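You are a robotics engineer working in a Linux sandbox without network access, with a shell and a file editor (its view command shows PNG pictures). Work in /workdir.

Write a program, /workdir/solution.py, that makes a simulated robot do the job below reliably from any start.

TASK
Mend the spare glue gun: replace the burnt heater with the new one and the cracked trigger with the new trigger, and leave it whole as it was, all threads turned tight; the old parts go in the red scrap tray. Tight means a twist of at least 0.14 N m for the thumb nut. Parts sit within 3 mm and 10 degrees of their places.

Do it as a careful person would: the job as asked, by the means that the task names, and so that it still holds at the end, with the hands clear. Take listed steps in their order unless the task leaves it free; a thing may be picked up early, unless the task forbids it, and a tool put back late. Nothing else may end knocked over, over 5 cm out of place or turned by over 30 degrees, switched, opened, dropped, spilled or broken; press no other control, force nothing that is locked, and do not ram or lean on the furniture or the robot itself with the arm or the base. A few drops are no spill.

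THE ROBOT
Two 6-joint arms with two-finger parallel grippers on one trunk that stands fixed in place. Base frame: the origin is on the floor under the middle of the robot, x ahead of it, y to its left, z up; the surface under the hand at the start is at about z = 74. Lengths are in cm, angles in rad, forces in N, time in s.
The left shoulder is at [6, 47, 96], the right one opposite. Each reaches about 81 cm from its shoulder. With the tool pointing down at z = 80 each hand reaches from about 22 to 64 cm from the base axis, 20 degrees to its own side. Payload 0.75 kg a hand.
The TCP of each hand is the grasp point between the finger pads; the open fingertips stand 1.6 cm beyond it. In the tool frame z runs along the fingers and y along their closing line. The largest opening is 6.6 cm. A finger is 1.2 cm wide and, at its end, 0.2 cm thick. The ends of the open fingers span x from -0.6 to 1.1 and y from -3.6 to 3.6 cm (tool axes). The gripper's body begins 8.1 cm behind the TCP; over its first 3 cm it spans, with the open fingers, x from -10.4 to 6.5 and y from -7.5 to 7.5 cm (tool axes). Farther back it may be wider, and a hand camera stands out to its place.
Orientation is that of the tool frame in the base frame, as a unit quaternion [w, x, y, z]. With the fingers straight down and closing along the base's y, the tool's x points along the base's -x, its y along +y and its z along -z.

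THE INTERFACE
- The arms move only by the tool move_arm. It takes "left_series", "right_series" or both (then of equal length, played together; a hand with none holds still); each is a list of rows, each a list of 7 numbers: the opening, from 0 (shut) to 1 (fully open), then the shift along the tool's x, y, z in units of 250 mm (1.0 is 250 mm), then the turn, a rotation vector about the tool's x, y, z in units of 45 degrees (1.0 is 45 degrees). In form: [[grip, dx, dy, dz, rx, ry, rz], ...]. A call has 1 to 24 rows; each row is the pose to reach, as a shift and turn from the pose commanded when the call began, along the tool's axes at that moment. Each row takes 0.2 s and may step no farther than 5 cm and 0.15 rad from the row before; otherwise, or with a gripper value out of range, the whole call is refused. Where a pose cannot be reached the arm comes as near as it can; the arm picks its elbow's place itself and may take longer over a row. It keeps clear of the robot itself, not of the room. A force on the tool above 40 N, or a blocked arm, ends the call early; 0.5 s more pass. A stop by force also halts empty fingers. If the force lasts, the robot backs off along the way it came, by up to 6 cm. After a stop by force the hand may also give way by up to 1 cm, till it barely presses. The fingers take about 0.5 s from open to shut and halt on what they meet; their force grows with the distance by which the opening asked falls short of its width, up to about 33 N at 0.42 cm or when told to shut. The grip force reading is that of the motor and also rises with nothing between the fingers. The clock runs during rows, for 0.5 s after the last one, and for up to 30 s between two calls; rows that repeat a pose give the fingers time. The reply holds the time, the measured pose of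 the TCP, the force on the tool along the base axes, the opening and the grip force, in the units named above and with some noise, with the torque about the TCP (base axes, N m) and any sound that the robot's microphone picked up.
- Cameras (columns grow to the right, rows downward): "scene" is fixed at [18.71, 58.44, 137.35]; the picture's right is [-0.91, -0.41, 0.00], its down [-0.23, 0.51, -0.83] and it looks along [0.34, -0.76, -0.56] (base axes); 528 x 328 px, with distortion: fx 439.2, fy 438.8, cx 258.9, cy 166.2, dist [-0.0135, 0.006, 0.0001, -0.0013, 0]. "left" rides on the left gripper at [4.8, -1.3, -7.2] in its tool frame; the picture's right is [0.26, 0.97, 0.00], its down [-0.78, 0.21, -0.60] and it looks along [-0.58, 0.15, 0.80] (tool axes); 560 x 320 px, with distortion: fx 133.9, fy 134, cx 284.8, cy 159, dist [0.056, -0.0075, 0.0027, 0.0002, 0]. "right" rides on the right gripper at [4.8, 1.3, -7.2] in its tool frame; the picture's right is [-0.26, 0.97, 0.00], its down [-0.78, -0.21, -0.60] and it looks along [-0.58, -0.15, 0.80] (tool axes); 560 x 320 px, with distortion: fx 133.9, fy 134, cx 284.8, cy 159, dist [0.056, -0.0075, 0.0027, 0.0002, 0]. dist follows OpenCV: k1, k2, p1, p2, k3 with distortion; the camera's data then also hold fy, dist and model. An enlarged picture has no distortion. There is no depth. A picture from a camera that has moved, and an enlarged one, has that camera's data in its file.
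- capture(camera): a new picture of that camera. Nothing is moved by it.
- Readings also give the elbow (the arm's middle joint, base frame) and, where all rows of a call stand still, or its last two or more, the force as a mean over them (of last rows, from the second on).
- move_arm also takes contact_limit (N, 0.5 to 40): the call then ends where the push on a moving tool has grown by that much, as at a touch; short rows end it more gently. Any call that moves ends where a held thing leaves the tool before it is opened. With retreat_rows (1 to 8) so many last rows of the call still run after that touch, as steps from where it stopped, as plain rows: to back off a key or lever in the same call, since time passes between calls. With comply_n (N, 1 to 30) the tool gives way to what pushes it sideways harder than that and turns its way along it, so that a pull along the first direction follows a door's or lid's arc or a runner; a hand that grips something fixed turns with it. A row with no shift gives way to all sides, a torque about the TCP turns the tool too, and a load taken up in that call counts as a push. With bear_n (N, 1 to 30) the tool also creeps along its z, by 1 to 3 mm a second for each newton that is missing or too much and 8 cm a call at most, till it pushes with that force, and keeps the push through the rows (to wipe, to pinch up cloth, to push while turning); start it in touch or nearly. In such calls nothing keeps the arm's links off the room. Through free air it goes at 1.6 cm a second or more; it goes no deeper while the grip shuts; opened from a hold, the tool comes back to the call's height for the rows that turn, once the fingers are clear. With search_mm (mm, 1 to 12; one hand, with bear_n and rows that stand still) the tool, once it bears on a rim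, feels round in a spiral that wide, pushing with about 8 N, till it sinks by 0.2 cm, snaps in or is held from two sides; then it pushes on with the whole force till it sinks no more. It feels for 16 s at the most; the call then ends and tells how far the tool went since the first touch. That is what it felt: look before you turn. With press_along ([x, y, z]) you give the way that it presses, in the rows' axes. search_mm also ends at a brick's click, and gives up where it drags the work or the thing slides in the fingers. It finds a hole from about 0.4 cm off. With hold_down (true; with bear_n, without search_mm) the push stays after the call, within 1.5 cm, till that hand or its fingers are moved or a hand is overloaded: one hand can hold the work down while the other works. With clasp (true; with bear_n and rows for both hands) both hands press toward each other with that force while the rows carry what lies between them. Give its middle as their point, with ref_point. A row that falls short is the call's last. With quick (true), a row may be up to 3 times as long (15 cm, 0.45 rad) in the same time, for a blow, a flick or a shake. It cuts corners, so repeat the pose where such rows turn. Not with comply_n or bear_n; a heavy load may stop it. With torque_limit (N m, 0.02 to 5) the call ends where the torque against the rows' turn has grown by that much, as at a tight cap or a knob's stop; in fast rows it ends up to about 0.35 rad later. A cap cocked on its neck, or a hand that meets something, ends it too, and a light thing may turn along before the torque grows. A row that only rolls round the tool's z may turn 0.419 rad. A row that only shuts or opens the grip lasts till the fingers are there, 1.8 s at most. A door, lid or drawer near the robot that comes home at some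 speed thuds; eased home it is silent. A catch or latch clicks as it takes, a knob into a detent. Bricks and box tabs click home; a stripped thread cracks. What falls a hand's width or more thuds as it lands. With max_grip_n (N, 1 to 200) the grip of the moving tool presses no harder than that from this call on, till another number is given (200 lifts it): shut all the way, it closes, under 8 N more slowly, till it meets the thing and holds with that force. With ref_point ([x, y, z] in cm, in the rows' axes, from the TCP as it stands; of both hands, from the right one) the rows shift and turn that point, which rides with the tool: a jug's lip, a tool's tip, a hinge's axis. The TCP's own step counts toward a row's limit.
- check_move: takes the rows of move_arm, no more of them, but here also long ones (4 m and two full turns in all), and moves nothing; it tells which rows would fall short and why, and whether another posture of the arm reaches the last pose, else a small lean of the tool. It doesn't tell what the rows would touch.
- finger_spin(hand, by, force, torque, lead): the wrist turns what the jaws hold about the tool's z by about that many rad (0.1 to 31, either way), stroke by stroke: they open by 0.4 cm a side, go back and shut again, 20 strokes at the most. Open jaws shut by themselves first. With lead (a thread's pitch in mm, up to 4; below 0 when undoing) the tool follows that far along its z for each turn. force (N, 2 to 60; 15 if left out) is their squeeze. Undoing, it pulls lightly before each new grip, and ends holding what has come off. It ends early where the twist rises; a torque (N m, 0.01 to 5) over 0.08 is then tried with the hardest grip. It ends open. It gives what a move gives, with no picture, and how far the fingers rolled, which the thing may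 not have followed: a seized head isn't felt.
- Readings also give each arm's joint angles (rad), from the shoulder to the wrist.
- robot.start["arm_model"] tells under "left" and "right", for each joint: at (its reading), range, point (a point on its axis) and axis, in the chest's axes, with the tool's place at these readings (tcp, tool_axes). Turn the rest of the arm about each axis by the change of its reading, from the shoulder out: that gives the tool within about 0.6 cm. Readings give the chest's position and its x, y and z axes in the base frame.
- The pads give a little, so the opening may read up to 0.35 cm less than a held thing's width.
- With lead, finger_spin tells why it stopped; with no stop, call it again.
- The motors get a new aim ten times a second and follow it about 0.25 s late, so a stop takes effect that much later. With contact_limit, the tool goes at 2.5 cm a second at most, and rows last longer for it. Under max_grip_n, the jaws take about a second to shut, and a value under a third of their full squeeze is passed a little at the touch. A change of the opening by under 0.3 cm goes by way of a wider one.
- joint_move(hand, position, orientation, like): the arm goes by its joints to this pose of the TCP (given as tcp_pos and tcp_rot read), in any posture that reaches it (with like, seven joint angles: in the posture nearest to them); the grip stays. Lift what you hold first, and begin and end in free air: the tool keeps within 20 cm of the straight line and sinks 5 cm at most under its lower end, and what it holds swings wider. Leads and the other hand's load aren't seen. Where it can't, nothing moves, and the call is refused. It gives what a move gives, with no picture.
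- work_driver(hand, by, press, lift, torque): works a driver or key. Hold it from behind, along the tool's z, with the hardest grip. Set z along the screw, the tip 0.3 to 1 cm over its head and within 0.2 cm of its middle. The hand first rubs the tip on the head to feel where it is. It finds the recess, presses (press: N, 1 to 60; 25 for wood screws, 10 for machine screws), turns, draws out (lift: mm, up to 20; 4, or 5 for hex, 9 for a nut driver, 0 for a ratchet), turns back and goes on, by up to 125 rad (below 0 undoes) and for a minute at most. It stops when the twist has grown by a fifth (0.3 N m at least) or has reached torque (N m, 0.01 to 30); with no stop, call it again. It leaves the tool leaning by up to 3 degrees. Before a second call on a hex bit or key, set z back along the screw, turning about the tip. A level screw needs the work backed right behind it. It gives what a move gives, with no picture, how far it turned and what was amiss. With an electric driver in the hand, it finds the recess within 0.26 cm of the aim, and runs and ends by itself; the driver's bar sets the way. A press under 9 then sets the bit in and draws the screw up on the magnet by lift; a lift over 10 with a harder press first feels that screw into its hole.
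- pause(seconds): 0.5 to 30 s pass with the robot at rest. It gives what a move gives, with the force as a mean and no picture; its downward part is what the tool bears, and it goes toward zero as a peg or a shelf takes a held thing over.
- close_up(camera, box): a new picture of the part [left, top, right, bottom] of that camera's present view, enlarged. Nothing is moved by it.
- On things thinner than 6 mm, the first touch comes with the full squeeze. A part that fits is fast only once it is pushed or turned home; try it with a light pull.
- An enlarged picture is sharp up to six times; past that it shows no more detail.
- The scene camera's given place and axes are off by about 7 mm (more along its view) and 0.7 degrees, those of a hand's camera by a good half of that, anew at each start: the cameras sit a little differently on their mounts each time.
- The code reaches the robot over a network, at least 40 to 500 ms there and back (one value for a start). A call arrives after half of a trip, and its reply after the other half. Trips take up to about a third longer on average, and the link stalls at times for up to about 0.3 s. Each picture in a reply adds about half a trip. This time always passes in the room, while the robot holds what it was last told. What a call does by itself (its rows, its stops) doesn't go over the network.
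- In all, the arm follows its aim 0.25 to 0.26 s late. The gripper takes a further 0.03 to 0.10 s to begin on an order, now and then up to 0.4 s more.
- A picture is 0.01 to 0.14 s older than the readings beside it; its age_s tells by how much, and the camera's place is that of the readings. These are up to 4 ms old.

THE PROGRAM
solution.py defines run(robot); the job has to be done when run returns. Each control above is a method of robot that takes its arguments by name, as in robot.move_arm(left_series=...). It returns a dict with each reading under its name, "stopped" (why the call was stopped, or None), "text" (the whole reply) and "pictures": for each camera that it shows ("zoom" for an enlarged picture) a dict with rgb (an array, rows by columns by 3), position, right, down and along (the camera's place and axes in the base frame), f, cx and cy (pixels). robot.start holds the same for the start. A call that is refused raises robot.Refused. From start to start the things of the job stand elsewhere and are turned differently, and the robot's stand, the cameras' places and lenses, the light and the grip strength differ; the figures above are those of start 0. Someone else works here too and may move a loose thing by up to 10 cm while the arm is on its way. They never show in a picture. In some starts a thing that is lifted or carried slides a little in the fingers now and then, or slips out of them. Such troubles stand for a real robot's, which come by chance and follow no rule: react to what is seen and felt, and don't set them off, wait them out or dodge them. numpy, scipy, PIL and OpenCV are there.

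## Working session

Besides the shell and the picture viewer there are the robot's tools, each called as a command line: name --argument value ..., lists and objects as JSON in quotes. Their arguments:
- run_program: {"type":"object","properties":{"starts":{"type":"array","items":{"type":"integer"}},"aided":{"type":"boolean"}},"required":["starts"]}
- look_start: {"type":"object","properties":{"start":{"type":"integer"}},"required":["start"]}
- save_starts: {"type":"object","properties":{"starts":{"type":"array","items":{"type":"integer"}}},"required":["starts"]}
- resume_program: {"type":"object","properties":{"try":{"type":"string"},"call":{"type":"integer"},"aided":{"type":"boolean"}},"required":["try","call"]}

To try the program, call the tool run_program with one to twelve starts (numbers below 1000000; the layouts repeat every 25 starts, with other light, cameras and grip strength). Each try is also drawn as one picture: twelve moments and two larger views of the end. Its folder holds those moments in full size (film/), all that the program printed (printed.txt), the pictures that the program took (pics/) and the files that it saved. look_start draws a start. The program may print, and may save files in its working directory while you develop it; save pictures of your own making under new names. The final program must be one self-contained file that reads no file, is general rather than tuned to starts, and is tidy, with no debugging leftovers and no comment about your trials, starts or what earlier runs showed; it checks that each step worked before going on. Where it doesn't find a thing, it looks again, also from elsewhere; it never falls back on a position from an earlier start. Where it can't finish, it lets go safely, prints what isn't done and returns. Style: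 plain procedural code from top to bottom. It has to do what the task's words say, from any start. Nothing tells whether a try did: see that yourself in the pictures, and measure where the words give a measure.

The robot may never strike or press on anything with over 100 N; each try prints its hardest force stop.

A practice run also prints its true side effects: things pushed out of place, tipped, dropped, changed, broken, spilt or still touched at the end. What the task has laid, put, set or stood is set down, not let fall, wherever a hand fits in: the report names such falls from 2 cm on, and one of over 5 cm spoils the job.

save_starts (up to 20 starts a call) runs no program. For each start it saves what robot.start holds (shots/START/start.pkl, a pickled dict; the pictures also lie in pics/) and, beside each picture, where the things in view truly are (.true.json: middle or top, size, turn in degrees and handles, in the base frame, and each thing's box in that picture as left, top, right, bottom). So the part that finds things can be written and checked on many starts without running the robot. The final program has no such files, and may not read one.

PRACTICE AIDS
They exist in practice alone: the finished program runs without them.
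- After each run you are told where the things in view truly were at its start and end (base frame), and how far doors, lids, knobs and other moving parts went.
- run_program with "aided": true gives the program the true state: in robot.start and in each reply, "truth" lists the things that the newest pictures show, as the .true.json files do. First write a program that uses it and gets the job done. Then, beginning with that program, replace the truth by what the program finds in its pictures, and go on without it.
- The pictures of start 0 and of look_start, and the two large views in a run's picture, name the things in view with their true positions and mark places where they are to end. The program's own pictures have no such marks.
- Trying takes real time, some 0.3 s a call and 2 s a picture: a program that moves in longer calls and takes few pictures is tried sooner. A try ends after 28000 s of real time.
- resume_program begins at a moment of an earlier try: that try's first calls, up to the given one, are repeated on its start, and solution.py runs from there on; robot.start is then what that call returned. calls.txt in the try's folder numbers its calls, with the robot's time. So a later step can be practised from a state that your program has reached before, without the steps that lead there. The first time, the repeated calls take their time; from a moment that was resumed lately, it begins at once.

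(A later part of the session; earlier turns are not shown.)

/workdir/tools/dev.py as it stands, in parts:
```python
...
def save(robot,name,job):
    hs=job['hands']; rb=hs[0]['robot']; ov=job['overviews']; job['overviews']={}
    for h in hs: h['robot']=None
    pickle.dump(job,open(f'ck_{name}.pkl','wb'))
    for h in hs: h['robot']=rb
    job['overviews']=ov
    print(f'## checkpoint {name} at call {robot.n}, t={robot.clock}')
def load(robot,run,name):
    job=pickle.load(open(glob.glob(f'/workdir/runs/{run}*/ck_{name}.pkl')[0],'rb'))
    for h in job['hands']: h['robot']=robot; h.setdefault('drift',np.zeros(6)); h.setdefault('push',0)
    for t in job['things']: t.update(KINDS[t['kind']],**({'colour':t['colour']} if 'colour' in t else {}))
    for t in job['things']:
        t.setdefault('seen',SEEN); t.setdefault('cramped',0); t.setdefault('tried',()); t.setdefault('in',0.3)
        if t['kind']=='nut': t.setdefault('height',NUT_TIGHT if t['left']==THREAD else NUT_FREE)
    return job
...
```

```bash
cd /workdir && cat src/g_nuts.py
```

```text
# ---------------------------------------------------------------- thumb nuts

# The thread's pitch (cm); its length, the part of it that is turned in small steps, and the turn lost in a stroke down it (degrees).
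PITCH, THREAD, LAST_TURN, SLACK = 0.08, 2160, 280, 5
# The grips (N) to start a nut on its thread and to turn it.
LIGHT, FIRM = 10, 26
# The twists to be read on a nut that has come home and on a tight one (N m): well over the 0.14 asked for, as the joints' friction adds to them.
SNUG, TIGHT = 0.11, 0.24
# A far nut is turned with the tool leaning out to it. Leans, and how far the hand then turns to either side (degrees).
STROKES = ((0, 150), (10, 75), (15, 70), (20, 65), (25, 60), (30, 55), (30, 45), (32, 35))


def nut_grip(hand, nut, turn, lean):
    """The tool's pose on a nut, turned so far from the arm's own heading.

    An upright tool has its axis close to the nut's. A nut that stands off the cover is gripped lower down."""
    foot = nut["pose"][:3, 3] - (0, 0, np.clip(nut["height"] - NUT_TIGHT - 0.05, 0, 0.15))
    yaw = bearing(hand, foot) + turn
    slant = np.sin(np.radians(lean))
    return pose(foot + (0, 0, 0.38 + 0.2 * slant), tool_down(yaw, lean, yaw)) @ pose((-PAD - 0.4 * slant if lean else -0.12, 0, -TIP))


def turn_of(hand, nut, lean):
    """How far the tool is turned from the arm's own heading."""
    return wrap(yaw_of(hand["at"] @ inv(nut_grip(hand, nut, 0, lean))))


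def stroke_for(job, nut):
    """The hand that turns a nut best, its lean, and its turn to either side. A leaning stroke keeps well short of the arm's full stretch."""
    for room in (0.055, 0.0):
        for lean, sweep in STROKES:
            for hand in sorted(job["hands"], key=lambda hand: hand["resting"]):
                if all(margin(hand, nut_grip(hand, nut, turn, lean)) > room * (lean > 0) for turn in (-sweep, 0, sweep)):
                    return hand, lean, sweep
    raise Trouble("no hand can turn the %s" % nut["name"])


def thread_left(nut):
    """How far a nut is from its tight place, going by its height (degrees)."""
    return (nut["height"] - nut["tight"]) / PITCH * 360


def on_stud(job, nut):
    if nut["lost"]:
        find(job, nut)
    beside = norm(apply(inv(job["gun"]["pose"]), middle_of(nut))[:2] - nut["stud"])
    return nut["on"] is job["gun"] and beside < 0.4 and tilt_of(nut["pose"]) < 45


def see_nut(hand, job, nut):
    """Corrects the gun's pose and the height of a nut on its stud. Returns whether the nut was seen."""
    gun, seat, only_height = job["gun"], flat(*nut["stud"], nut["height"]), (0.02, 0.02, 0.3, 0.1, 0.1, 0.1)
    pic = close_view(hand, around(nut["pose"][:3, 3], 4.5))
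    if not see_gun(job, pic):
        raise Setback("the gun doesn't show under the %s" % nut["name"])
    guess = gun["pose"] @ seat
    M, score = fit([pic], NUT, guess, only_height, reach=14)
    if score < 0.5:
        both = fit([pic], join(NUT, moved(outside_of(job, gun)[0], inv(seat))), guess, (0.3, 0.3, 0.1, 1.5, 1.5, 1), 0.8, 1, reach=14)[0]
        other, other_score = fit([pic], NUT, both, only_height, reach=14)
        if other_score > max(score + 0.12, nut["seen"]):
            shift(job, gun, flat(*both[:3, 3], yaw_of(both)) @ inv(seat))
            guess, M, score = both, other, other_score
    if score > nut["seen"]:
        nut["height"] += (inv(guess) @ M)[2, 3]
        nut["pose"] = gun["pose"] @ flat(*nut["stud"], nut["height"])
    print("   nut", nut["pose"][:3, 3].round(2), round(nut["height"], 3), round(score, 2))  # DEV
    return score > nut["seen"]


def bed_gun(hand, job):
    """Looks whether the shut gun has come to lie on its pegs and, if so, takes it back between them by its handle. Returns whether it had."""
    gun, cover = job["gun"], next(thing for thing in job["things"] if thing["kind"] == "cover")
    pics = [view_from_above(hand, job, gun["pose"][:3, 3], 12, 10, turn) for turn in (-30, 30)]
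    tries = [fit(pics, outside_of(job, gun)[0], raised(gun["pose"], z), (0.6, 0.6, 0.6, 5, 5, 3), 1.0, 3, reach=16) for z in (0, 0.5, 1.0)]
    M, score = max(tries, key=lambda t: t[1])
    print("   bed", ps(inv(job["bed"]) @ M), round(score, 2))  # DEV
    if score < SEEN or apply(M, level(OUTLINE, 0))[:, 2].max() < job["floor"] + 0.6:
        return False
    choose_grip(cover)
    grips = [SEATS["cover"] @ grip for grip, _ in grips_on(cover)]
    grip = min(grips, key=lambda grip: 1000 * (margin(hand, job["bed"] @ grip) < 0.02) - tilt_of(grip))
    ask_opening(hand, cover["width"] + SPARE)
    travel(hand, at_height(hand, M @ grip, job["floor"] + CARRY + 1))
    settle(hand, raised(M @ grip, 1.5), 0.15, 0.35, 3)
    glide(hand, M @ grip, straight=True)
    set_opening(hand, 0, max_grip_n=job["squeeze"])
    goal = job["bed"] @ inv(M) @ hand["at"]
    height = miss_of(hand, goal)[1]
    settle(hand, raised(goal, height), 0.1, 0.3, 3)
    lower(hand, goal, height)
    set_opening(hand, cover["width"] + SPARE)
    shift(job, gun, job["bed"])
    return True


def come_to_nut(hand, job, nut, lean):
    """Puts the open fingers round a nut on its stud."""
    take_turn(hand, job)
    rise(hand, job, 6)
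    ask_opening(hand, nut["width"] + SPARE)
    travel(hand, at_height(hand, nut_grip(hand, nut, 0, lean), job["floor"] + 6.5))
    glide(hand, raised(nut_grip(hand, nut, 0, lean), 2.0))
    if not see_gun(job, close_view(hand, around(nut["pose"][:3, 3], 4.5))) or not see_nut(hand, job, nut):
        if bed_gun(hand, job):
            raise Setback("the gun lay on its pegs")
        nut["lost"] = True
        raise Setback("the %s isn't on its stud" % nut["name"])
    settle(hand, raised(nut_grip(hand, nut, 0, lean), 1.4), 0.2, 0.35, 3)
    glide(hand, nut_grip(hand, nut, 0, lean), straight=True)


def turn_to(hand, nut, turn, lean, lift=0.0, **options):
    """Turns the tool about a nut's axis to a heading, and raises it or lets it bear down by a little."""
    angle = turn - turn_of(hand, nut, lean)
    count = int(abs(angle) / (7.9 if lean else 23.2)) + 1
    shares = np.arange(1, count + 1) / count
    if lean:
        arc = [raised(about(nut["pose"][:3, 3], rot([0, 0, np.radians(angle * s)])) @ hand["at"], lift * min(1, 4 * s)) for s in shares]
        return follow(hand, arc, bearing_down=lift <= 0, **options)
    hand["way"] = (np.arange(6) == 1) * (1 - np.sign(lift)) / 2
    aim = aim_for(hand, inverse(hand, raised(hand["at"], min(lift, 0)), hand["joints"]), hand["way"])
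    return play(hand, [aim] * (lift <= 0) + [aim @ flat(yaw=-angle * s) for s in shares], **options)


def stroke(hand, job, nut, first, last, lean, force, lift=0.0):
    """Takes a new grip on a nut at one heading and turns it to another. Returns how far the fingers turned."""
    ask_opening(hand, nut["width"] + SPARE)
    turn_to(hand, nut, first, lean, 0.1)
    seen = see_nut(hand, job, nut)
    grip = nut_grip(hand, nut, first, lean)
    if not settle(hand, grip, 0.2, 0.2, 0) and not settle(hand, grip, 0.13, 0.2, 3) and not settle(hand, grip, 0.35, 0.35, 2):
        raise Setback("the fingers don't get round the %s" % nut["name"])
    ask_opening(hand, 0)
    before = miss_of(hand, grip)  # DEV
    turn_to(hand, nut, last, lean, lift, max_grip_n=force)
    print("   stroke", np.round(before, 2), np.round(miss_of(hand, nut_grip(hand, nut, last, lean)), 2), hand["opening"], hand["push"], job_clock(job))  # DEV
    if hand["opening"] < 1.4:
        nut["lost"] = not seen
        raise Setback("the fingers missed the %s" % nut["name"])
    return turn_of(hand, nut, lean) - first


def clings(hand, job, nut, grip):
    """Lifts a nut, gripped at this pose of the tool, little by little. Where the gun comes along, puts both back and returns True."""
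    gun, seat, spread = job["gun"], flat(*nut["stud"], NUT_FREE), (0.3, 0.3, 0.5, 3, 3, 1.5)
    start, view = raised(grip, max(miss_of(hand, grip)[1], 0)), around(nut["pose"][:3, 3], 5)
    shape = moved(outside_of(job, gun)[0], inv(seat))
    before = fit([close_view(hand, view)], shape, gun["pose"] @ seat, spread, 0.4, 1, [(NUT, nut["pose"])], 14)[0]
    in_hand = inv(start) @ flat(*before[:3, 3], yaw_of(before))
    if hand["holds"] is None:
        nut["pose"] = hand["at"] @ in_hand
        take_hold(hand, nut)
    for height in np.arange(0.45, 2, 0.25):
        glide(hand, raised(start, height), free=False, straight=True)
        lift = miss_of(hand, start)[1]
        if lift > 0.35:
            pic = close_view(hand, view)
            fits = [fit([pic], shape, guess, spread, 0.4, 1, [(NUT, nut["pose"])], 14) for guess in (before, hand["at"] @ in_hand)]
            risen = max(fits, key=lambda t: t[1])[0][2, 3] - before[2, 3]
            print("   risen", round(risen, 2), "of", np.round(miss_of(hand, start), 2), [round(f[1], 2) for f in fits])  # DEV
            if risen > 0.5 * lift:
                break
            if lift > 0.7:
                return False
    glide(hand, grip, free=False, straight=True)
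    return True


def undo(job, nut):
    """Turns a nut off its stud and ends holding it. Once it may be free, a light pull comes before each new grip.

    One that goes on clinging is turned in a little and out again."""
    hand, lean, sweep = stroke_for(job, nut)
    come_to_nut(hand, job, nut, lean)
    for _ in range(THREAD // sweep + 4):
        turned = stroke(hand, job, nut, -sweep, sweep, lean, FIRM)
        nut.setdefault("tight", nut["height"])
        nut["left"] = max(nut["left"], THREAD - thread_left(nut) - 350) - turned
        print("   left", round(nut["left"]), round(THREAD - thread_left(nut)))  # DEV
        grip = nut_grip(hand, nut, sweep, lean)
        if nut["left"] < (20 if miss_of(hand, grip)[1] > 0.35 else -30):
            if not clings(hand, job, nut, grip):
                return
            hand["holds"], nut["on"], nut["pose"] = None, job["gun"], job["gun"]["pose"] @ flat(*nut["stud"], NUT_FREE)
        if nut["left"] < -400:
            nut["left"] = -sum(stroke(hand, job, nut, sweep, -sweep, lean, LIGHT) for _ in range(110 // sweep + 1))
    raise Trouble("the %s doesn't come off" % nut["name"])


def tighten(hand, job, nut, lean, sweep, force):
    """Turns a nut on in small steps, with a grip that slips before the thread would strip. Returns the twists that it read, least first."""
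    turn, twists = sweep - 6, [0.0, 0.0]
    stroke(hand, job, nut, sweep, turn, lean, force)
    height = np.clip(miss_of(hand, nut_grip(hand, nut, turn, lean))[1], -0.1, 0.15)
    while turn > -sweep and sorted(twists)[-2] < TIGHT:
        turn = max(turn - (6 if twists[-1] > SNUG else 13), -sweep)
        grip = raised(nut_grip(hand, nut, turn, lean), height)
        twists.append(glide(hand, grip, free=False)[hand["name"] + "_moment"][2])
        print("   step", turn, twists[-1], hand["opening"], np.round(miss_of(hand, grip), 2), hand["push"])  # DEV
        if hand["opening"] < 1.6 or miss_of(hand, grip)[0] > 0.45:
            return sorted(twists[:-1])
    return sorted(twists)


def run_down(hand, job, nut, lean, sweep):
    """Turns a nut down its thread, all but the last turn. A stroke counts from its beginning, so that none can overrun."""
    for _ in range(THREAD // sweep):
        if nut["left"] < LAST_TURN + 60:
            return
        half, caught = min(sweep, (nut["left"] - LAST_TURN) / 2), nut["height"] < nut["tight"] + 0.4
        nut["left"] -= 2 * half
        stroke(hand, job, nut, half, -half, lean, FIRM if caught else LIGHT, 0.0 if caught else -0.2)
        nut["left"] = max(nut["left"] + SLACK, thread_left(nut) - 2 * half - 400)
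        print("   left", round(nut["left"]), round(thread_left(nut) - 2 * half))  # DEV
    raise Trouble("the %s doesn't take its thread" % nut["name"])


def do_up(job, nut):
    """Sets a nut on its stud, runs it down the thread and tightens it."""
    if not on_stud(job, nut):
        bring(job, nut, lambda: seats_for(job, nut, flat(*nut["stud"], NUT_FREE)))
        nut["left"], nut["height"] = THREAD, NUT_FREE
    hand, lean, sweep = stroke_for(job, nut)
    come_to_nut(hand, job, nut, lean)
    run_down(hand, job, nut, lean, sweep)
    force = FIRM
    for _ in range(14):
        twist = tighten(hand, job, nut, max(lean, 4), min(sweep, 60), force)[-2]
        print("   twist", twist, job_clock(job))  # DEV
        if twist >= TIGHT:
            open_up(hand, job, nut["width"])
            if see_nut(hand, job, nut) and nut["height"] < nut["tight"] + 0.2:
                return rise(hand, job, 6)
            raise Setback("the %s is tight but not home" % nut["name"])
        force = min(force + 2 * (twist > SNUG), 32)
    raise Trouble("the %s doesn't get tight" % nut["name"])
```

```bash
cd /workdir && cat tools/vp.py | head -60; python3 - <<'E'
from PIL import Image, ImageDraw
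import glob
names="072 156 161 165 169 174 177 179 184 192 194 196".split()
W,H=420,240
S=Image.new('RGB',(W*3,H*4))
for i,n in enumerate(names):
    im=Image.open(f'runs/052_start288/pics/{n}_zoom.png').convert('RGB').resize((W,H))
    ImageDraw.Draw(im).text((4,4),n,fill=(255,255,0))
    S.paste(im,((i%3)*W,(i//3)*H))
S.save('view/a.png')
E
```

```text
"""view logged pictures: vp.py run i j k ..."""
import sys
exec(open('/workdir/tools/dev.py').read())
def pics_of(run): return pickle.load(open(glob.glob(f'/workdir/runs/{run}/pics.pkl')[0],'rb'))
def sheet(ims,cols=2,name='view/a.png'):
    h=max(i.shape[0] for i in ims); w=max(i.shape[1] for i in ims)
    out=np.zeros((h*((len(ims)+cols-1)//cols),w*cols,3),'u1')
    for k,i in enumerate(ims): out[k//cols*h:k//cols*h+i.shape[0],k%cols*w:k%cols*w+i.shape[1]]=i
    cv2.imwrite('/workdir/'+name,out)
def plain(p,label=''):
    im=(255*(p['rgb'][:,:,::-1]/255.)**.7).astype('u1').copy(); cv2.putText(im,label,(4,16),0,.5,(255,255,255),1); return im
if __name__=='__main__':
    P=pics_of(sys.argv[1])
    if len(sys.argv)==2:
        for k,p in enumerate(P): print(k,p['hand'],p['tool'][:3,3].round(1),p['opening'],round(p['f']))
    else: sheet([plain(P[int(k)],k) for k in sys.argv[2:]],2 if len(sys.argv)<7 else 3)
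```

View /workdir/view/a.png

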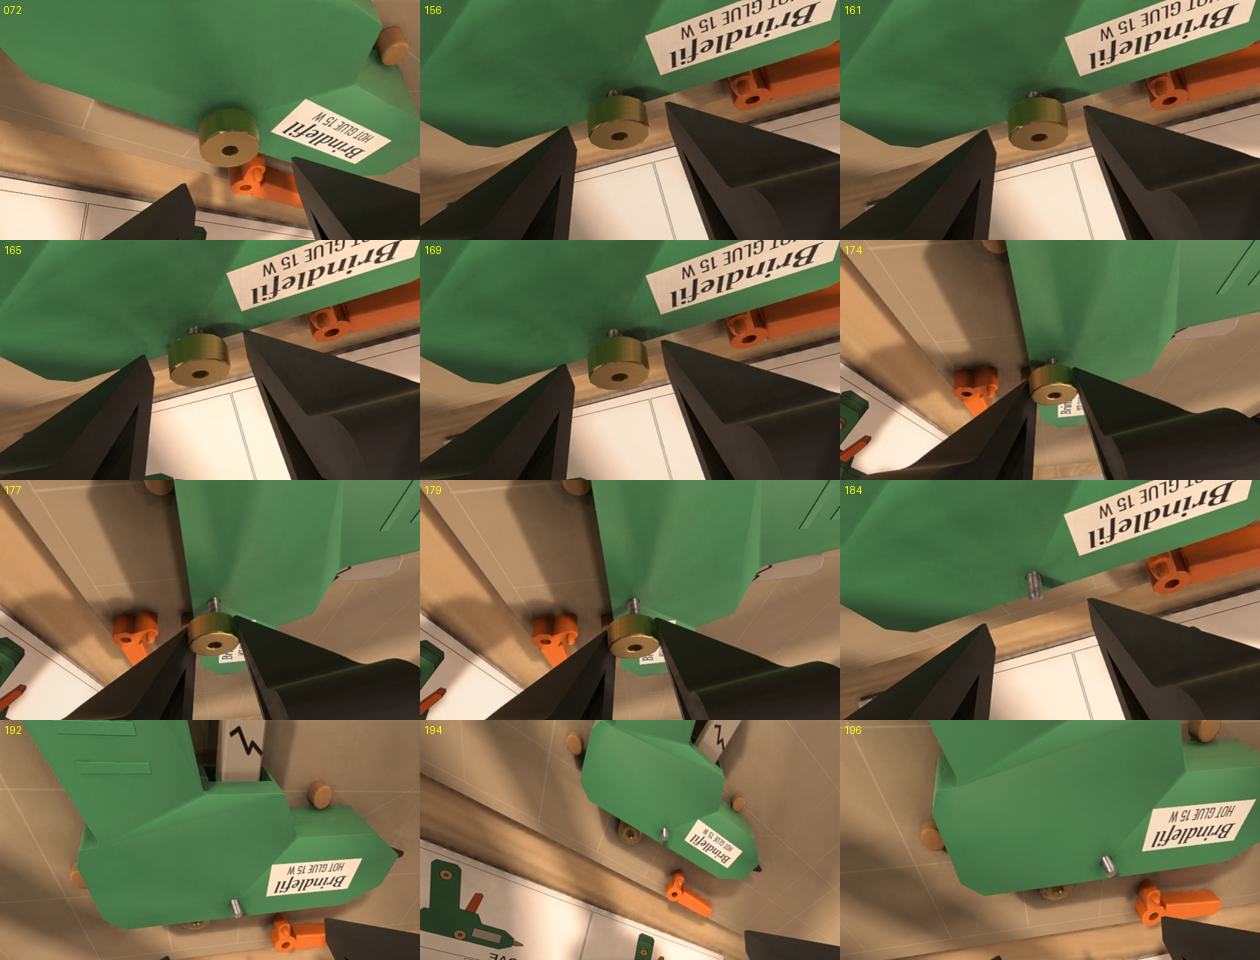

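```bash
cd /workdir && python3 - <<'E'
from PIL import Image, ImageDraw
import glob,json
import numpy as np
names="169 174 177 179 184 194".split()
W,H=640,366
S=Image.new('RGB',(W*2,H*3))
for i,n in enumerate(names):
    im=Image.open(f'runs/052_start288/pics/{n}_zoom.png').convert('RGB').resize((W,H))
    ImageDraw.Draw(im).text((4,4),n,fill=(255,255,0))
    S.paste(im,((i%2)*W,(i//2)*H))
S.save('view/a.png')
for n in "147 151 156 161 165 169 174 177 179 184".split():
    j=json.load(open(f'runs/052_start288/pics/{n}_zoom.json'))
    print(n,{k:(np.round(v,2).tolist() if not isinstance(v,str) else v) for k,v in j.items() if k in('position','along','f','cx','cy')})
E
cat runs/052_start288/pics/174_zoom.json
```

```text
147 {'position': [41.87, 0.74, 84.38], 'along': [0.89, -0.29, -0.36], 'f': 422.0, 'cx': 269.0, 'cy': 227.1}
151 {'position': [41.87, 0.61, 84.4], 'along': [0.89, -0.29, -0.36], 'f': 422.3, 'cx': 261.6, 'cy': 227.2}
156 {'position': [41.89, 0.57, 84.21], 'along': [0.88, -0.29, -0.37], 'f': 421.7, 'cx': 260.2, 'cy': 214.8}
161 {'position': [41.82, 0.57, 84.23], 'along': [0.89, -0.29, -0.36], 'f': 417.6, 'cx': 258.9, 'cy': 218.8}
165 {'position': [41.87, 0.52, 83.89], 'along': [0.89, -0.29, -0.36], 'f': 421.7, 'cx': 257.2, 'cy': 199.5}
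169 {'position': [42.03, 0.62, 84.07], 'along': [0.88, -0.3, -0.36], 'f': 413.9, 'cx': 256.3, 'cy': 210.8}
174 {'position': [49.97, -9.57, 84.14], 'along': [-0.08, 0.89, -0.45], 'f': 323.4, 'cx': 281.8, 'cy': 224.7}
177 {'position': [50.13, -9.88, 84.88], 'along': [-0.08, 0.88, -0.46], 'f': 343.8, 'cx': 282.0, 'cy': 238.9}
179 {'position': [50.04, -9.95, 84.95], 'along': [-0.07, 0.88, -0.46], 'f': 349.3, 'cx': 282.0, 'cy': 242.8}
184 {'position': [41.76, 0.63, 84.9], 'along': [0.88, -0.29, -0.36], 'f': 439.5, 'cx': 260.7, 'cy': 239.7}
{"position": [49.97, -9.57, 84.14], "right": [-0.994, -0.0343, 0.104], "down": [0.0773, 0.4525, 0.8884], "along": [-0.0775, 0.8911, -0.4472], "f": 323.4, "cx": 281.8, "cy": 224.7, "age_s": 0.046}
```

View /workdir/view/a.png

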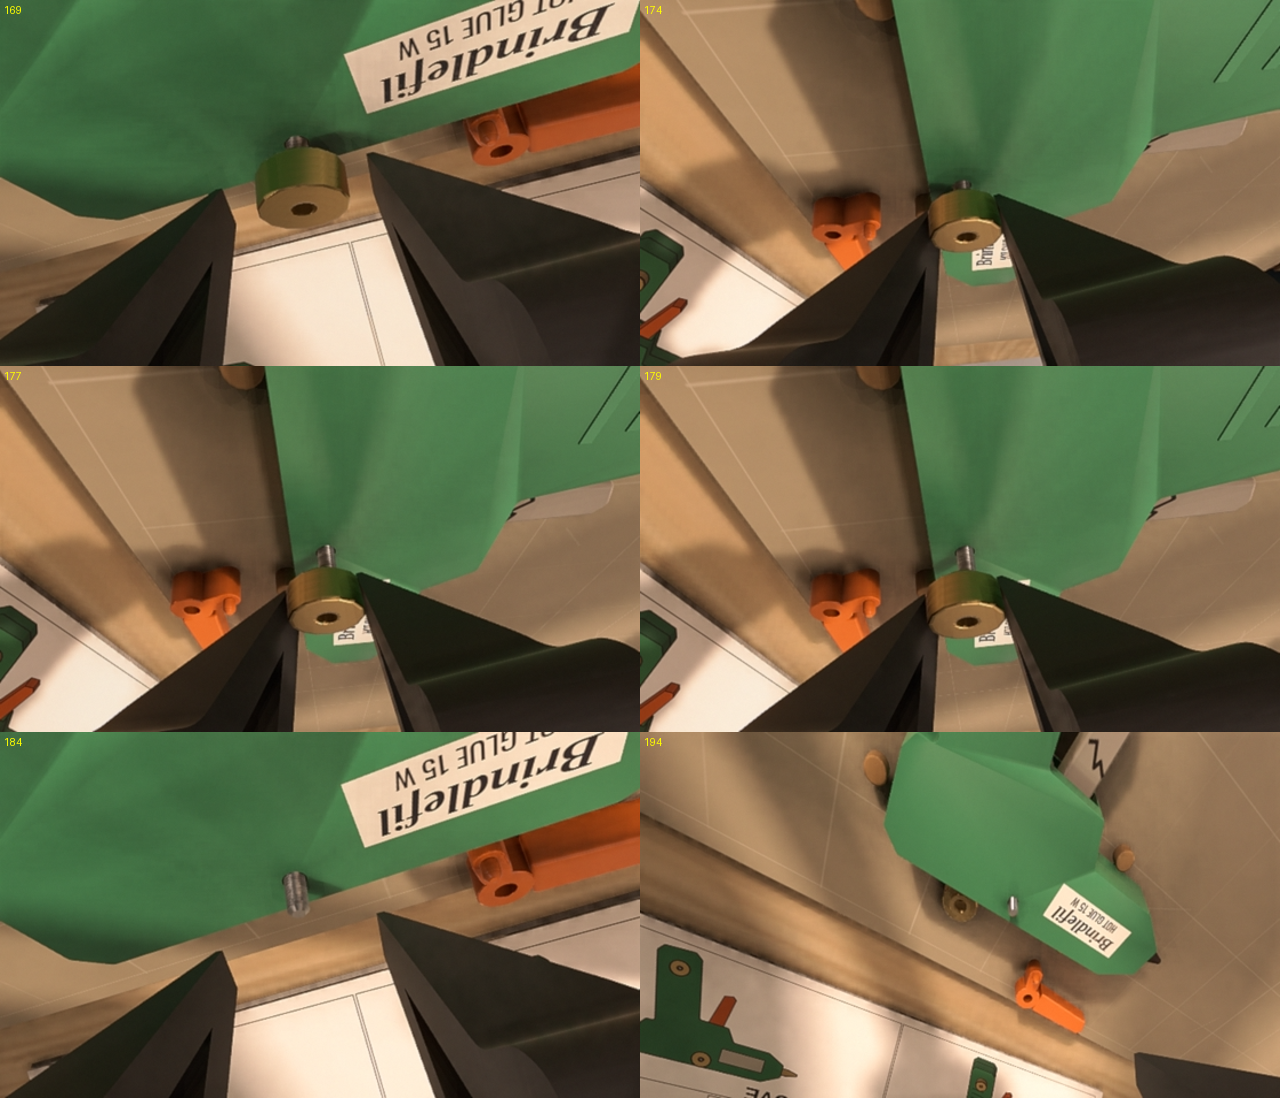

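```bash
cd /workdir && sed -n '/looking with the hands/,$p' src/e_see.py
```

```text
# ---------------------------------------------------------------- looking with the hands

CARRY = 4.8
LOOKOUTS = [(42, -4), (38, -26), (54, -24), (54, -4), (30, -8), (44, -42), (36, 14), (52, 16), (62, -38), (28, -38), (40, 32)]
SLOPES = [np.zeros(3)] + [25 * heading(a) for a in (0, 90, 180, 270)]
ON_EDGE = [np.array([0, 90, 0]), np.array([0, -90, 0]), np.array([90, 0, 0])]


def rise(hand, job, height=CARRY + 0.6):
    """Lifts the hand, with its load, straight up to a height over the board; a stretched arm draws it in a little."""
    lift = job["floor"] + height - lowest(hand, hand["at"])
    target = raised(hand["at"], max(lift, 0))
    for _ in range(5):
        if inverse(hand, target, hand["joints"]) is None:
            target = pose(-0.4 * heading(bearing(hand, target[:3, 3]))) @ target
    if lift > 3:
        move(hand, target)
    elif lift > 0.25:
        glide(hand, target, straight=True)


def rest(hand, job):
    """Takes a hand out of the way, to its own side."""
    if not hand["resting"]:
        rise(hand, job, 9)
        travel(hand, pose((36, 42 * hand["side"], job["floor"] + 25), tool_down(0)))
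        hand["resting"] = True


def take_turn(hand, job):
    """Makes room for one hand to work. At its first turn it learns where it truly is."""
    for other in job["hands"]:
        if other is not hand:
            rest(other, job)
    hand["resting"] = False
    if not hand["trued"] and not job["gun"]["lost"]:
        study_gun(hand, job)


def hand_for(job, point):
    """The hand to look at a place with: one that is at work, if it gets near."""
    return min(job["hands"], key=lambda hand: max(distance(hand, point), 62) + 3 * hand["resting"] + 4 * (not hand["trued"]) + 0.1 * hand["side"])


def view_from_above(hand, job, point, height, radius, turn=0.0):
    """Takes the open hand over a place and returns a picture of it."""
    way, far = bearing(hand, point), distance(hand, point)
    tool = pose((*(np.asarray(point)[:2] + heading(way)[:2] * min(1.8, 63 - far)), job["floor"] + height),
                tool_down(way + turn, np.clip(2 * (far - 53), 0, 22), way))
    for _ in range(15):
        if margin(hand, tool) < 0:
            tool = pose(-heading(way)) @ tool
    rise(hand, job)
    if hand["holds"] is None:
        ask_opening(hand, FULL_OPENING)
    travel(hand, tool)
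    return close_view(hand, level(ring(radius, *point[:2], n=8), job["floor"] + 1))


def study_gun(hand, job):
    """Looks at the gun from several sides and corrects the hand's readings by what it sees."""
    gun, views = job["gun"], []
    G, shape = gun["pose"], outside_of(job, gun)[0]
    way = bearing(hand, G[:3, 3])
    middle = G[:3, 3] + heading(way) * min(0, 55 - distance(hand, G[:3, 3]))
    rise(hand, job)
    ask_opening(hand, FULL_OPENING)
    for out, up, yaw, lean in ((0, 14, 0, 0), (0, 14, 120, 0), (4, 10, 50, 20), (4, 10, -50, 20), (0, 14, -120, 0), (0, 9, 0, 0)):
        target = pose(middle + out * heading(way) + (0, 0, up), tool_down(way + yaw, lean, way))
        if margin(hand, target) < 0:
            continue
        travel(hand, target)
        if not views and not find_mount(hand):
            continue
        pic = close_view(hand, apply(G, level(OUTLINE, 2)))
        seen = fit([pic], shape, G, (1, 1, 1, 3, 3, 3), 2.0 if views else 3.5, 6, reach=14)[0]
        seen, score = fit([pic], shape, seen, (1, 1, 1, 3, 3, 3), 0.4, 1)
        if score > 0.55:
            G = seen
            views.append((hand["joints"], inv(pic["pose"]) @ seen))
    if len(views) < 3:
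        raise Setback("the %s camera doesn't show the gun well" % hand["name"])
    G, spread = true_up(hand, views, G, job["floor"])
    print("   trued", ps(G), round(spread, 3), len(views))  # DEV
    if any(other["trued"] for other in job["hands"]):
        hand["base"] = gun["pose"] @ inv(G)
        locate(hand, hand["read"])
    else:
        shift(job, gun, G)
        job["floor"], job["bed"] = G[2, 3], G
    hand["trued"] = True


def taken(job, thing, point):
    """Whether a small thing that is known lies at a point. Those in the gun count only against a nut, whose colour their shade may have."""
    return any(norm((apply(other["pose"], other["dots"]) - point) * (1, 1, 0.35), axis=1).min() < 0.5 for other in known(job, thing)
               if other["kind"] in ("nut", "heater", "trigger") and (other["on"] is None or thing["kind"] == "nut"))


def spot_in(job, pic, thing, point, radius):
    """The pose of a thing near a point that suits a picture best, and how well."""
    points = [p for p in patches(job, pic, thing) if norm((p - point)[:2]) < radius and not taken(job, thing, p)]
    if not thing["colour"]:
        points = [point + (x, y, 0) for x in (-2.4, 0, 2.4) for y in (-2.4, 0, 2.4)]
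    elif thing["kind"] == "cover":
        points.append(point)
    best = search(job, pic, thing, points)
    if best[1] < 0.62 and "grip" in thing:
        best = max(best, search(job, pic, thing, points, SLOPES + ON_EDGE * (thing["area"] < 50)), key=lambda t: t[1])
    return best


def inspect(job, thing, point):
    """Looks for a thing near a point, closely and from two sides. Returns whether it is there."""
    hand, big, enough = hand_for(job, point), thing["area"] > 50, (SEEN + thing["seen"]) / 2
    height, radius = (15, 11) if big else (8.5, 6.5)
    take_turn(hand, job)
    first = view_from_above(hand, job, point, height, radius, -30)
    M, score = spot_in(job, first, thing, point, radius)
    if score < enough - 0.1:
        return False
    shape = GUN if thing["kind"] == "body" else thing["shape"]
    second = view_from_above(hand, job, middle_of(thing, M), height, radius, 30)
    if hand["trued"]:
        guesses = [guess for guess in (M, spot_in(job, second, thing, apply(M, thing["spot"]), radius / 2)[0]) if guess is not None]
        guesses += [guess @ NUT_OVER for guess in guesses if thing["kind"] == "nut"]
        M, score = max([fit([second, first], shape, guess, ANYHOW, reach=14) for guess in guesses], key=lambda t: t[1])
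    else:
        M, score = fit([second], shape, M, ANYHOW, 2.0, 5, reach=14)
    print("   inspect", thing["name"], ps(M), round(tilt_of(M)), round(score, 2))  # DEV
    if score < enough:
        return False
    M = min([M @ about(middle_of(thing, np.eye(4)), rot([np.radians(roll), 0, 0])) for roll in thing["rolls"]], key=tilt_of)
    if tilt_of(M) < (3.5 if thing["kind"] == "cover" else LEVEL) or "grip" not in thing:
        M = levelled(thing, M)
    if thing["pose"] is None:
        thing["pose"] = M
    shift(job, thing, M)
    gun = job["gun"]
    thing["lost"], thing["on"] = False, gun if thing is not gun and over(gun, middle_of(thing)) else None
    return True


def find(job, thing):
    """Finds a thing: first where it was last, then from above that place and from the other lookouts.

    It may have been moved meanwhile, so the round is made again, with new pictures and the hand turned."""
    places = [np.array([x, y, job["floor"]]) for x, y in LOOKOUTS]
    if thing["pose"] is not None:
        last = np.r_[apply(thing["pose"], thing["spot"])[:2], job["floor"] + thing["spot"][2]]
        if inspect(job, thing, last):
            return
        places = [last] + sorted(places, key=lambda place: norm(place - last))
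        job["overviews"].clear()
    for turn in (0, 60, -60):
        for place in places:
            key = tuple(place[:2])
            if key not in job["overviews"]:
                hand = hand_for(job, place)
                take_turn(hand, job)
                job["overviews"][key] = view_from_above(hand, job, place, 18, 14, turn)
            pic = job["overviews"][key]
            for point in patches(job, pic, thing):
                if not taken(job, thing, point) and search(job, pic, thing, [point])[1] > (0.2 if turn else 0.3) and inspect(job, thing, point):
                    return
        job["overviews"].clear()
    raise Trouble("the %s isn't to be seen" % thing["name"])
```

```bash
cd /workdir && cat tools/dev.py | head -80; grep -n "def see_gun" -A28 solution.py
```

```text
"""development harness: loads the sources, counts calls, logs pictures"""
import sys,pickle,glob,json,time,os
sys.path.insert(0,'/workdir/tools')
exec(open('/workdir/tools/ba.py').read())
for _f in sorted(glob.glob('/workdir/src/[c-y]_*.py')): exec(compile(open(_f).read(),_f,'exec'))
PICS=[]
_placed=placed
def placed(hand,pic):
    pic=_placed(hand,pic); pic['hand']=hand['name']; pic['opening']=hand['opening']; pic['n']=getattr(hand['robot'],'n',0); PICS.append(dict(pic)); return pic
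def dump(state=None):
    pickle.dump([{k:v for k,v in p.items() if k not in('tones','hues') and not isinstance(k,tuple)} for p in PICS],open('pics.pkl','wb'))
    if state is not None: pickle.dump(strip(state),open('state.pkl','wb'))
def strip(s):
    if isinstance(s,dict): return {k:strip(v) for k,v in s.items() if k not in('robot','tones')}
    if isinstance(s,(list,tuple)): return type(s)(strip(v) for v in s)
    return s
def brief(r):
    return ' | '.join(l for l in r['text'].split('\n') if not l.startswith(('left_','right_','chest')) and 'joints allow' not in l)
def ps(M): return f"{M[:3,3].round(2)} rv{np.degrees(rotvec(M)).round(1)}"
def lastrun(k=-1): return sorted(glob.glob('/workdir/runs/*'),key=lambda d:int(os.path.basename(d).split('_')[0]))[k]
def show(pic,items,scale=1,**kw):
    V=inv(pic['pose']); return draw(pic,[(s,V@M) for s,M in items],scale,[pic['fingers']],**kw)
class Proxy:
    def __init__(s,robot,base=0,loud=False): s._r=robot; s.n=base; s.start=robot.start; s.Refused=robot.Refused; s.loud=loud; s.clock=0; s.last=None
    def __getattr__(s,k):
        f=getattr(s._r,k)
        def g(**kw):
            s.n+=1
            t=time.time(); c=s.clock; r=f(**kw); s.clock=r.get('clock',s.clock); s.last=r
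            open('times.txt','a').write(f'{s.n} {k} sim {s.clock-c:.1f} real {time.time()-t:.1f} at {time.time()%10000:.0f} open {r.get("right_opening")}\n')
            if 'clock' in r:
                b=brief(r)
                b=' | '.join(x for x in b.split(' | ') if 'stops so far' not in x)
                if '|' in b or r['stopped']: print(f'   [{s.n}]',k,b,'STOP:' if r['stopped'] else '',r['stopped'] or '')
            return r
        return g
def ckpt(robot,name,state):
    pickle.dump(strip(state),open(f'ck_{name}.pkl','wb')); print(f'## checkpoint {name} at call {robot.n}, t={robot.clock}')
def restore(robot,run,name):
    st=pickle.load(open(glob.glob(f'/workdir/runs/{run}*/ck_{name}.pkl')[0],'rb'))
    for h in st['H'].values(): h.update(robot=robot,drift=np.zeros(6),push=0,way=np.zeros(6),resting=False,holds=None)
    return st
def job_clock(job): return getattr(job['hands'][0]['robot'],'clock',0)
def dv(job,thing): return ps(inv(job['gun']['pose'])@thing['pose'])
def truth_of(robot,names=None):
    T=[t for t in robot.last.get('truth',[]) if 'centre' in t]
    return ' '.join(f"{t['name'][-9:]}{t['centre']}/{t['yaw']:.0f}"+(f"/t{t['tilt']}" if t['tilt'] else '') for t in T if (names is None or any(n in t['name'] for n in names)) and 'board' not in t['name'] and 'leaflet' not in t['name'])
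def save(robot,name,job):
    hs=job['hands']; rb=hs[0]['robot']; ov=job['overviews']; job['overviews']={}
    for h in hs: h['robot']=None
    pickle.dump(job,open(f'ck_{name}.pkl','wb'))
    for h in hs: h['robot']=rb
    job['overviews']=ov
    print(f'## checkpoint {name} at call {robot.n}, t={robot.clock}')
def load(robot,run,name):
    job=pickle.load(open(glob.glob(f'/workdir/runs/{run}*/ck_{name}.pkl')[0],'rb'))
    for h in job['hands']: h['robot']=robot; h.setdefault('drift',np.zeros(6)); h.setdefault('push',0)
    for t in job['things']: t.update(KINDS[t['kind']],**({'colour':t['colour']} if 'colour' in t else {}))
    for t in job['things']:
        t.setdefault('seen',SEEN); t.setdefault('cramped',0); t.setdefault('tried',()); t.setdefault('in',0.3)
        if t['kind']=='nut': t.setdefault('height',NUT_TIGHT if t['left']==THREAD else NUT_FREE)
    return job
def named(job,name): return [t for t in job['things'] if t['name']==name][0]
LOG=[]
_note=note
def note(hand,reply):
    if 'aim' not in hand: return _note(hand,reply)
    before=hand['joints']-hand['offsets']; aim=hand['aim']
    try: return _note(hand,reply)
    finally:
        q=hand['joints']-hand['offsets']; qa=inverse(hand,hand['base']@aim,q); n=hand['name']
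        LOG.append(dict(n=getattr(hand['robot'],'n',0),hand=n,before=before,q=q,aim=qa,way=np.array(hand['way']),drift=hand['drift'].copy(),holds=hand['holds'] and hand['holds']['name'],who=sys._getframe(1).f_code.co_name,
          force=reply[n+'_contact_force'],moment=reply[n+'_moment'],at=hand['at'],opening=hand['opening'],grip=reply[n+'_gripper_force'],clock=reply['clock']))
_dump=dump
def dump(state=None):
    _dump(state); pickle.dump(LOG,open('log.pkl','wb'))

def dev_step(job,steps):
    rb=job['hands'][0]['robot']; k=len(steps)
    job['steps']=[(v,f.__name__,*t) for v,f,*t in steps]
1285:def see_gun(job, pic):
1286-    """Corrects the gun's pose. Returns whether it was seen."""
1287-    gun = job["gun"]
1288-    (shape, others), guess = outside_of(job, gun), levelled(gun, gun["pose"])
1289-    M, score = fit([pic], shape, guess, IN_PLACE, 0.4, 1, others)
1290-    if score < SEEN:
1291-        M, score = max((M, score), fit([pic], shape, guess, IN_PLACE, 2.0, 8, others), key=lambda t: t[1])
1292-    if score > FAINT:
1293-        shift(job, gun, M)
1294-    return score > FAINT
1295-
1296-
1297-def see_thing(hand, job, thing):
1298-    """Corrects the pose of a thing that lies under the hand. Returns whether it was seen there."""
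1299-    gun = job["gun"]
1300-    pic = view_of(hand, (thing, thing["pose"]), *[(gun, gun["pose"])] * (thing["on"] is gun))
1301-    if thing["on"] is gun and not see_gun(job, pic):
1302-        return False
1303-    shape, others = outside_of(job, thing)
1304-    if tilt_of(thing["pose"]) > LEVEL:
1305-        frame = pose(middle_of(thing))
1306-        M, score = fit([pic], moved(shape, inv(frame) @ thing["pose"]), frame, (0.5, 0.5, 0.03, 3, 3, 5), 0.8, 6, others)
1307-        thing["pose"] = M @ inv(frame) @ thing["pose"]
1308-        return score > 0.8 * thing["seen"]
1309-    if thing["on"] is gun:
1310-        M, score = fit([pic], shape, thing["pose"], IN_SEAT, others=others)
1311-    else:
1312-        M, score = fit([pic], shape, thing["pose"], LYING, 0.8, 6, others)
1313-    level_pose, level_score = fit([pic], shape, M, AT_ANY_HEIGHT, others=others, reach=16)
```

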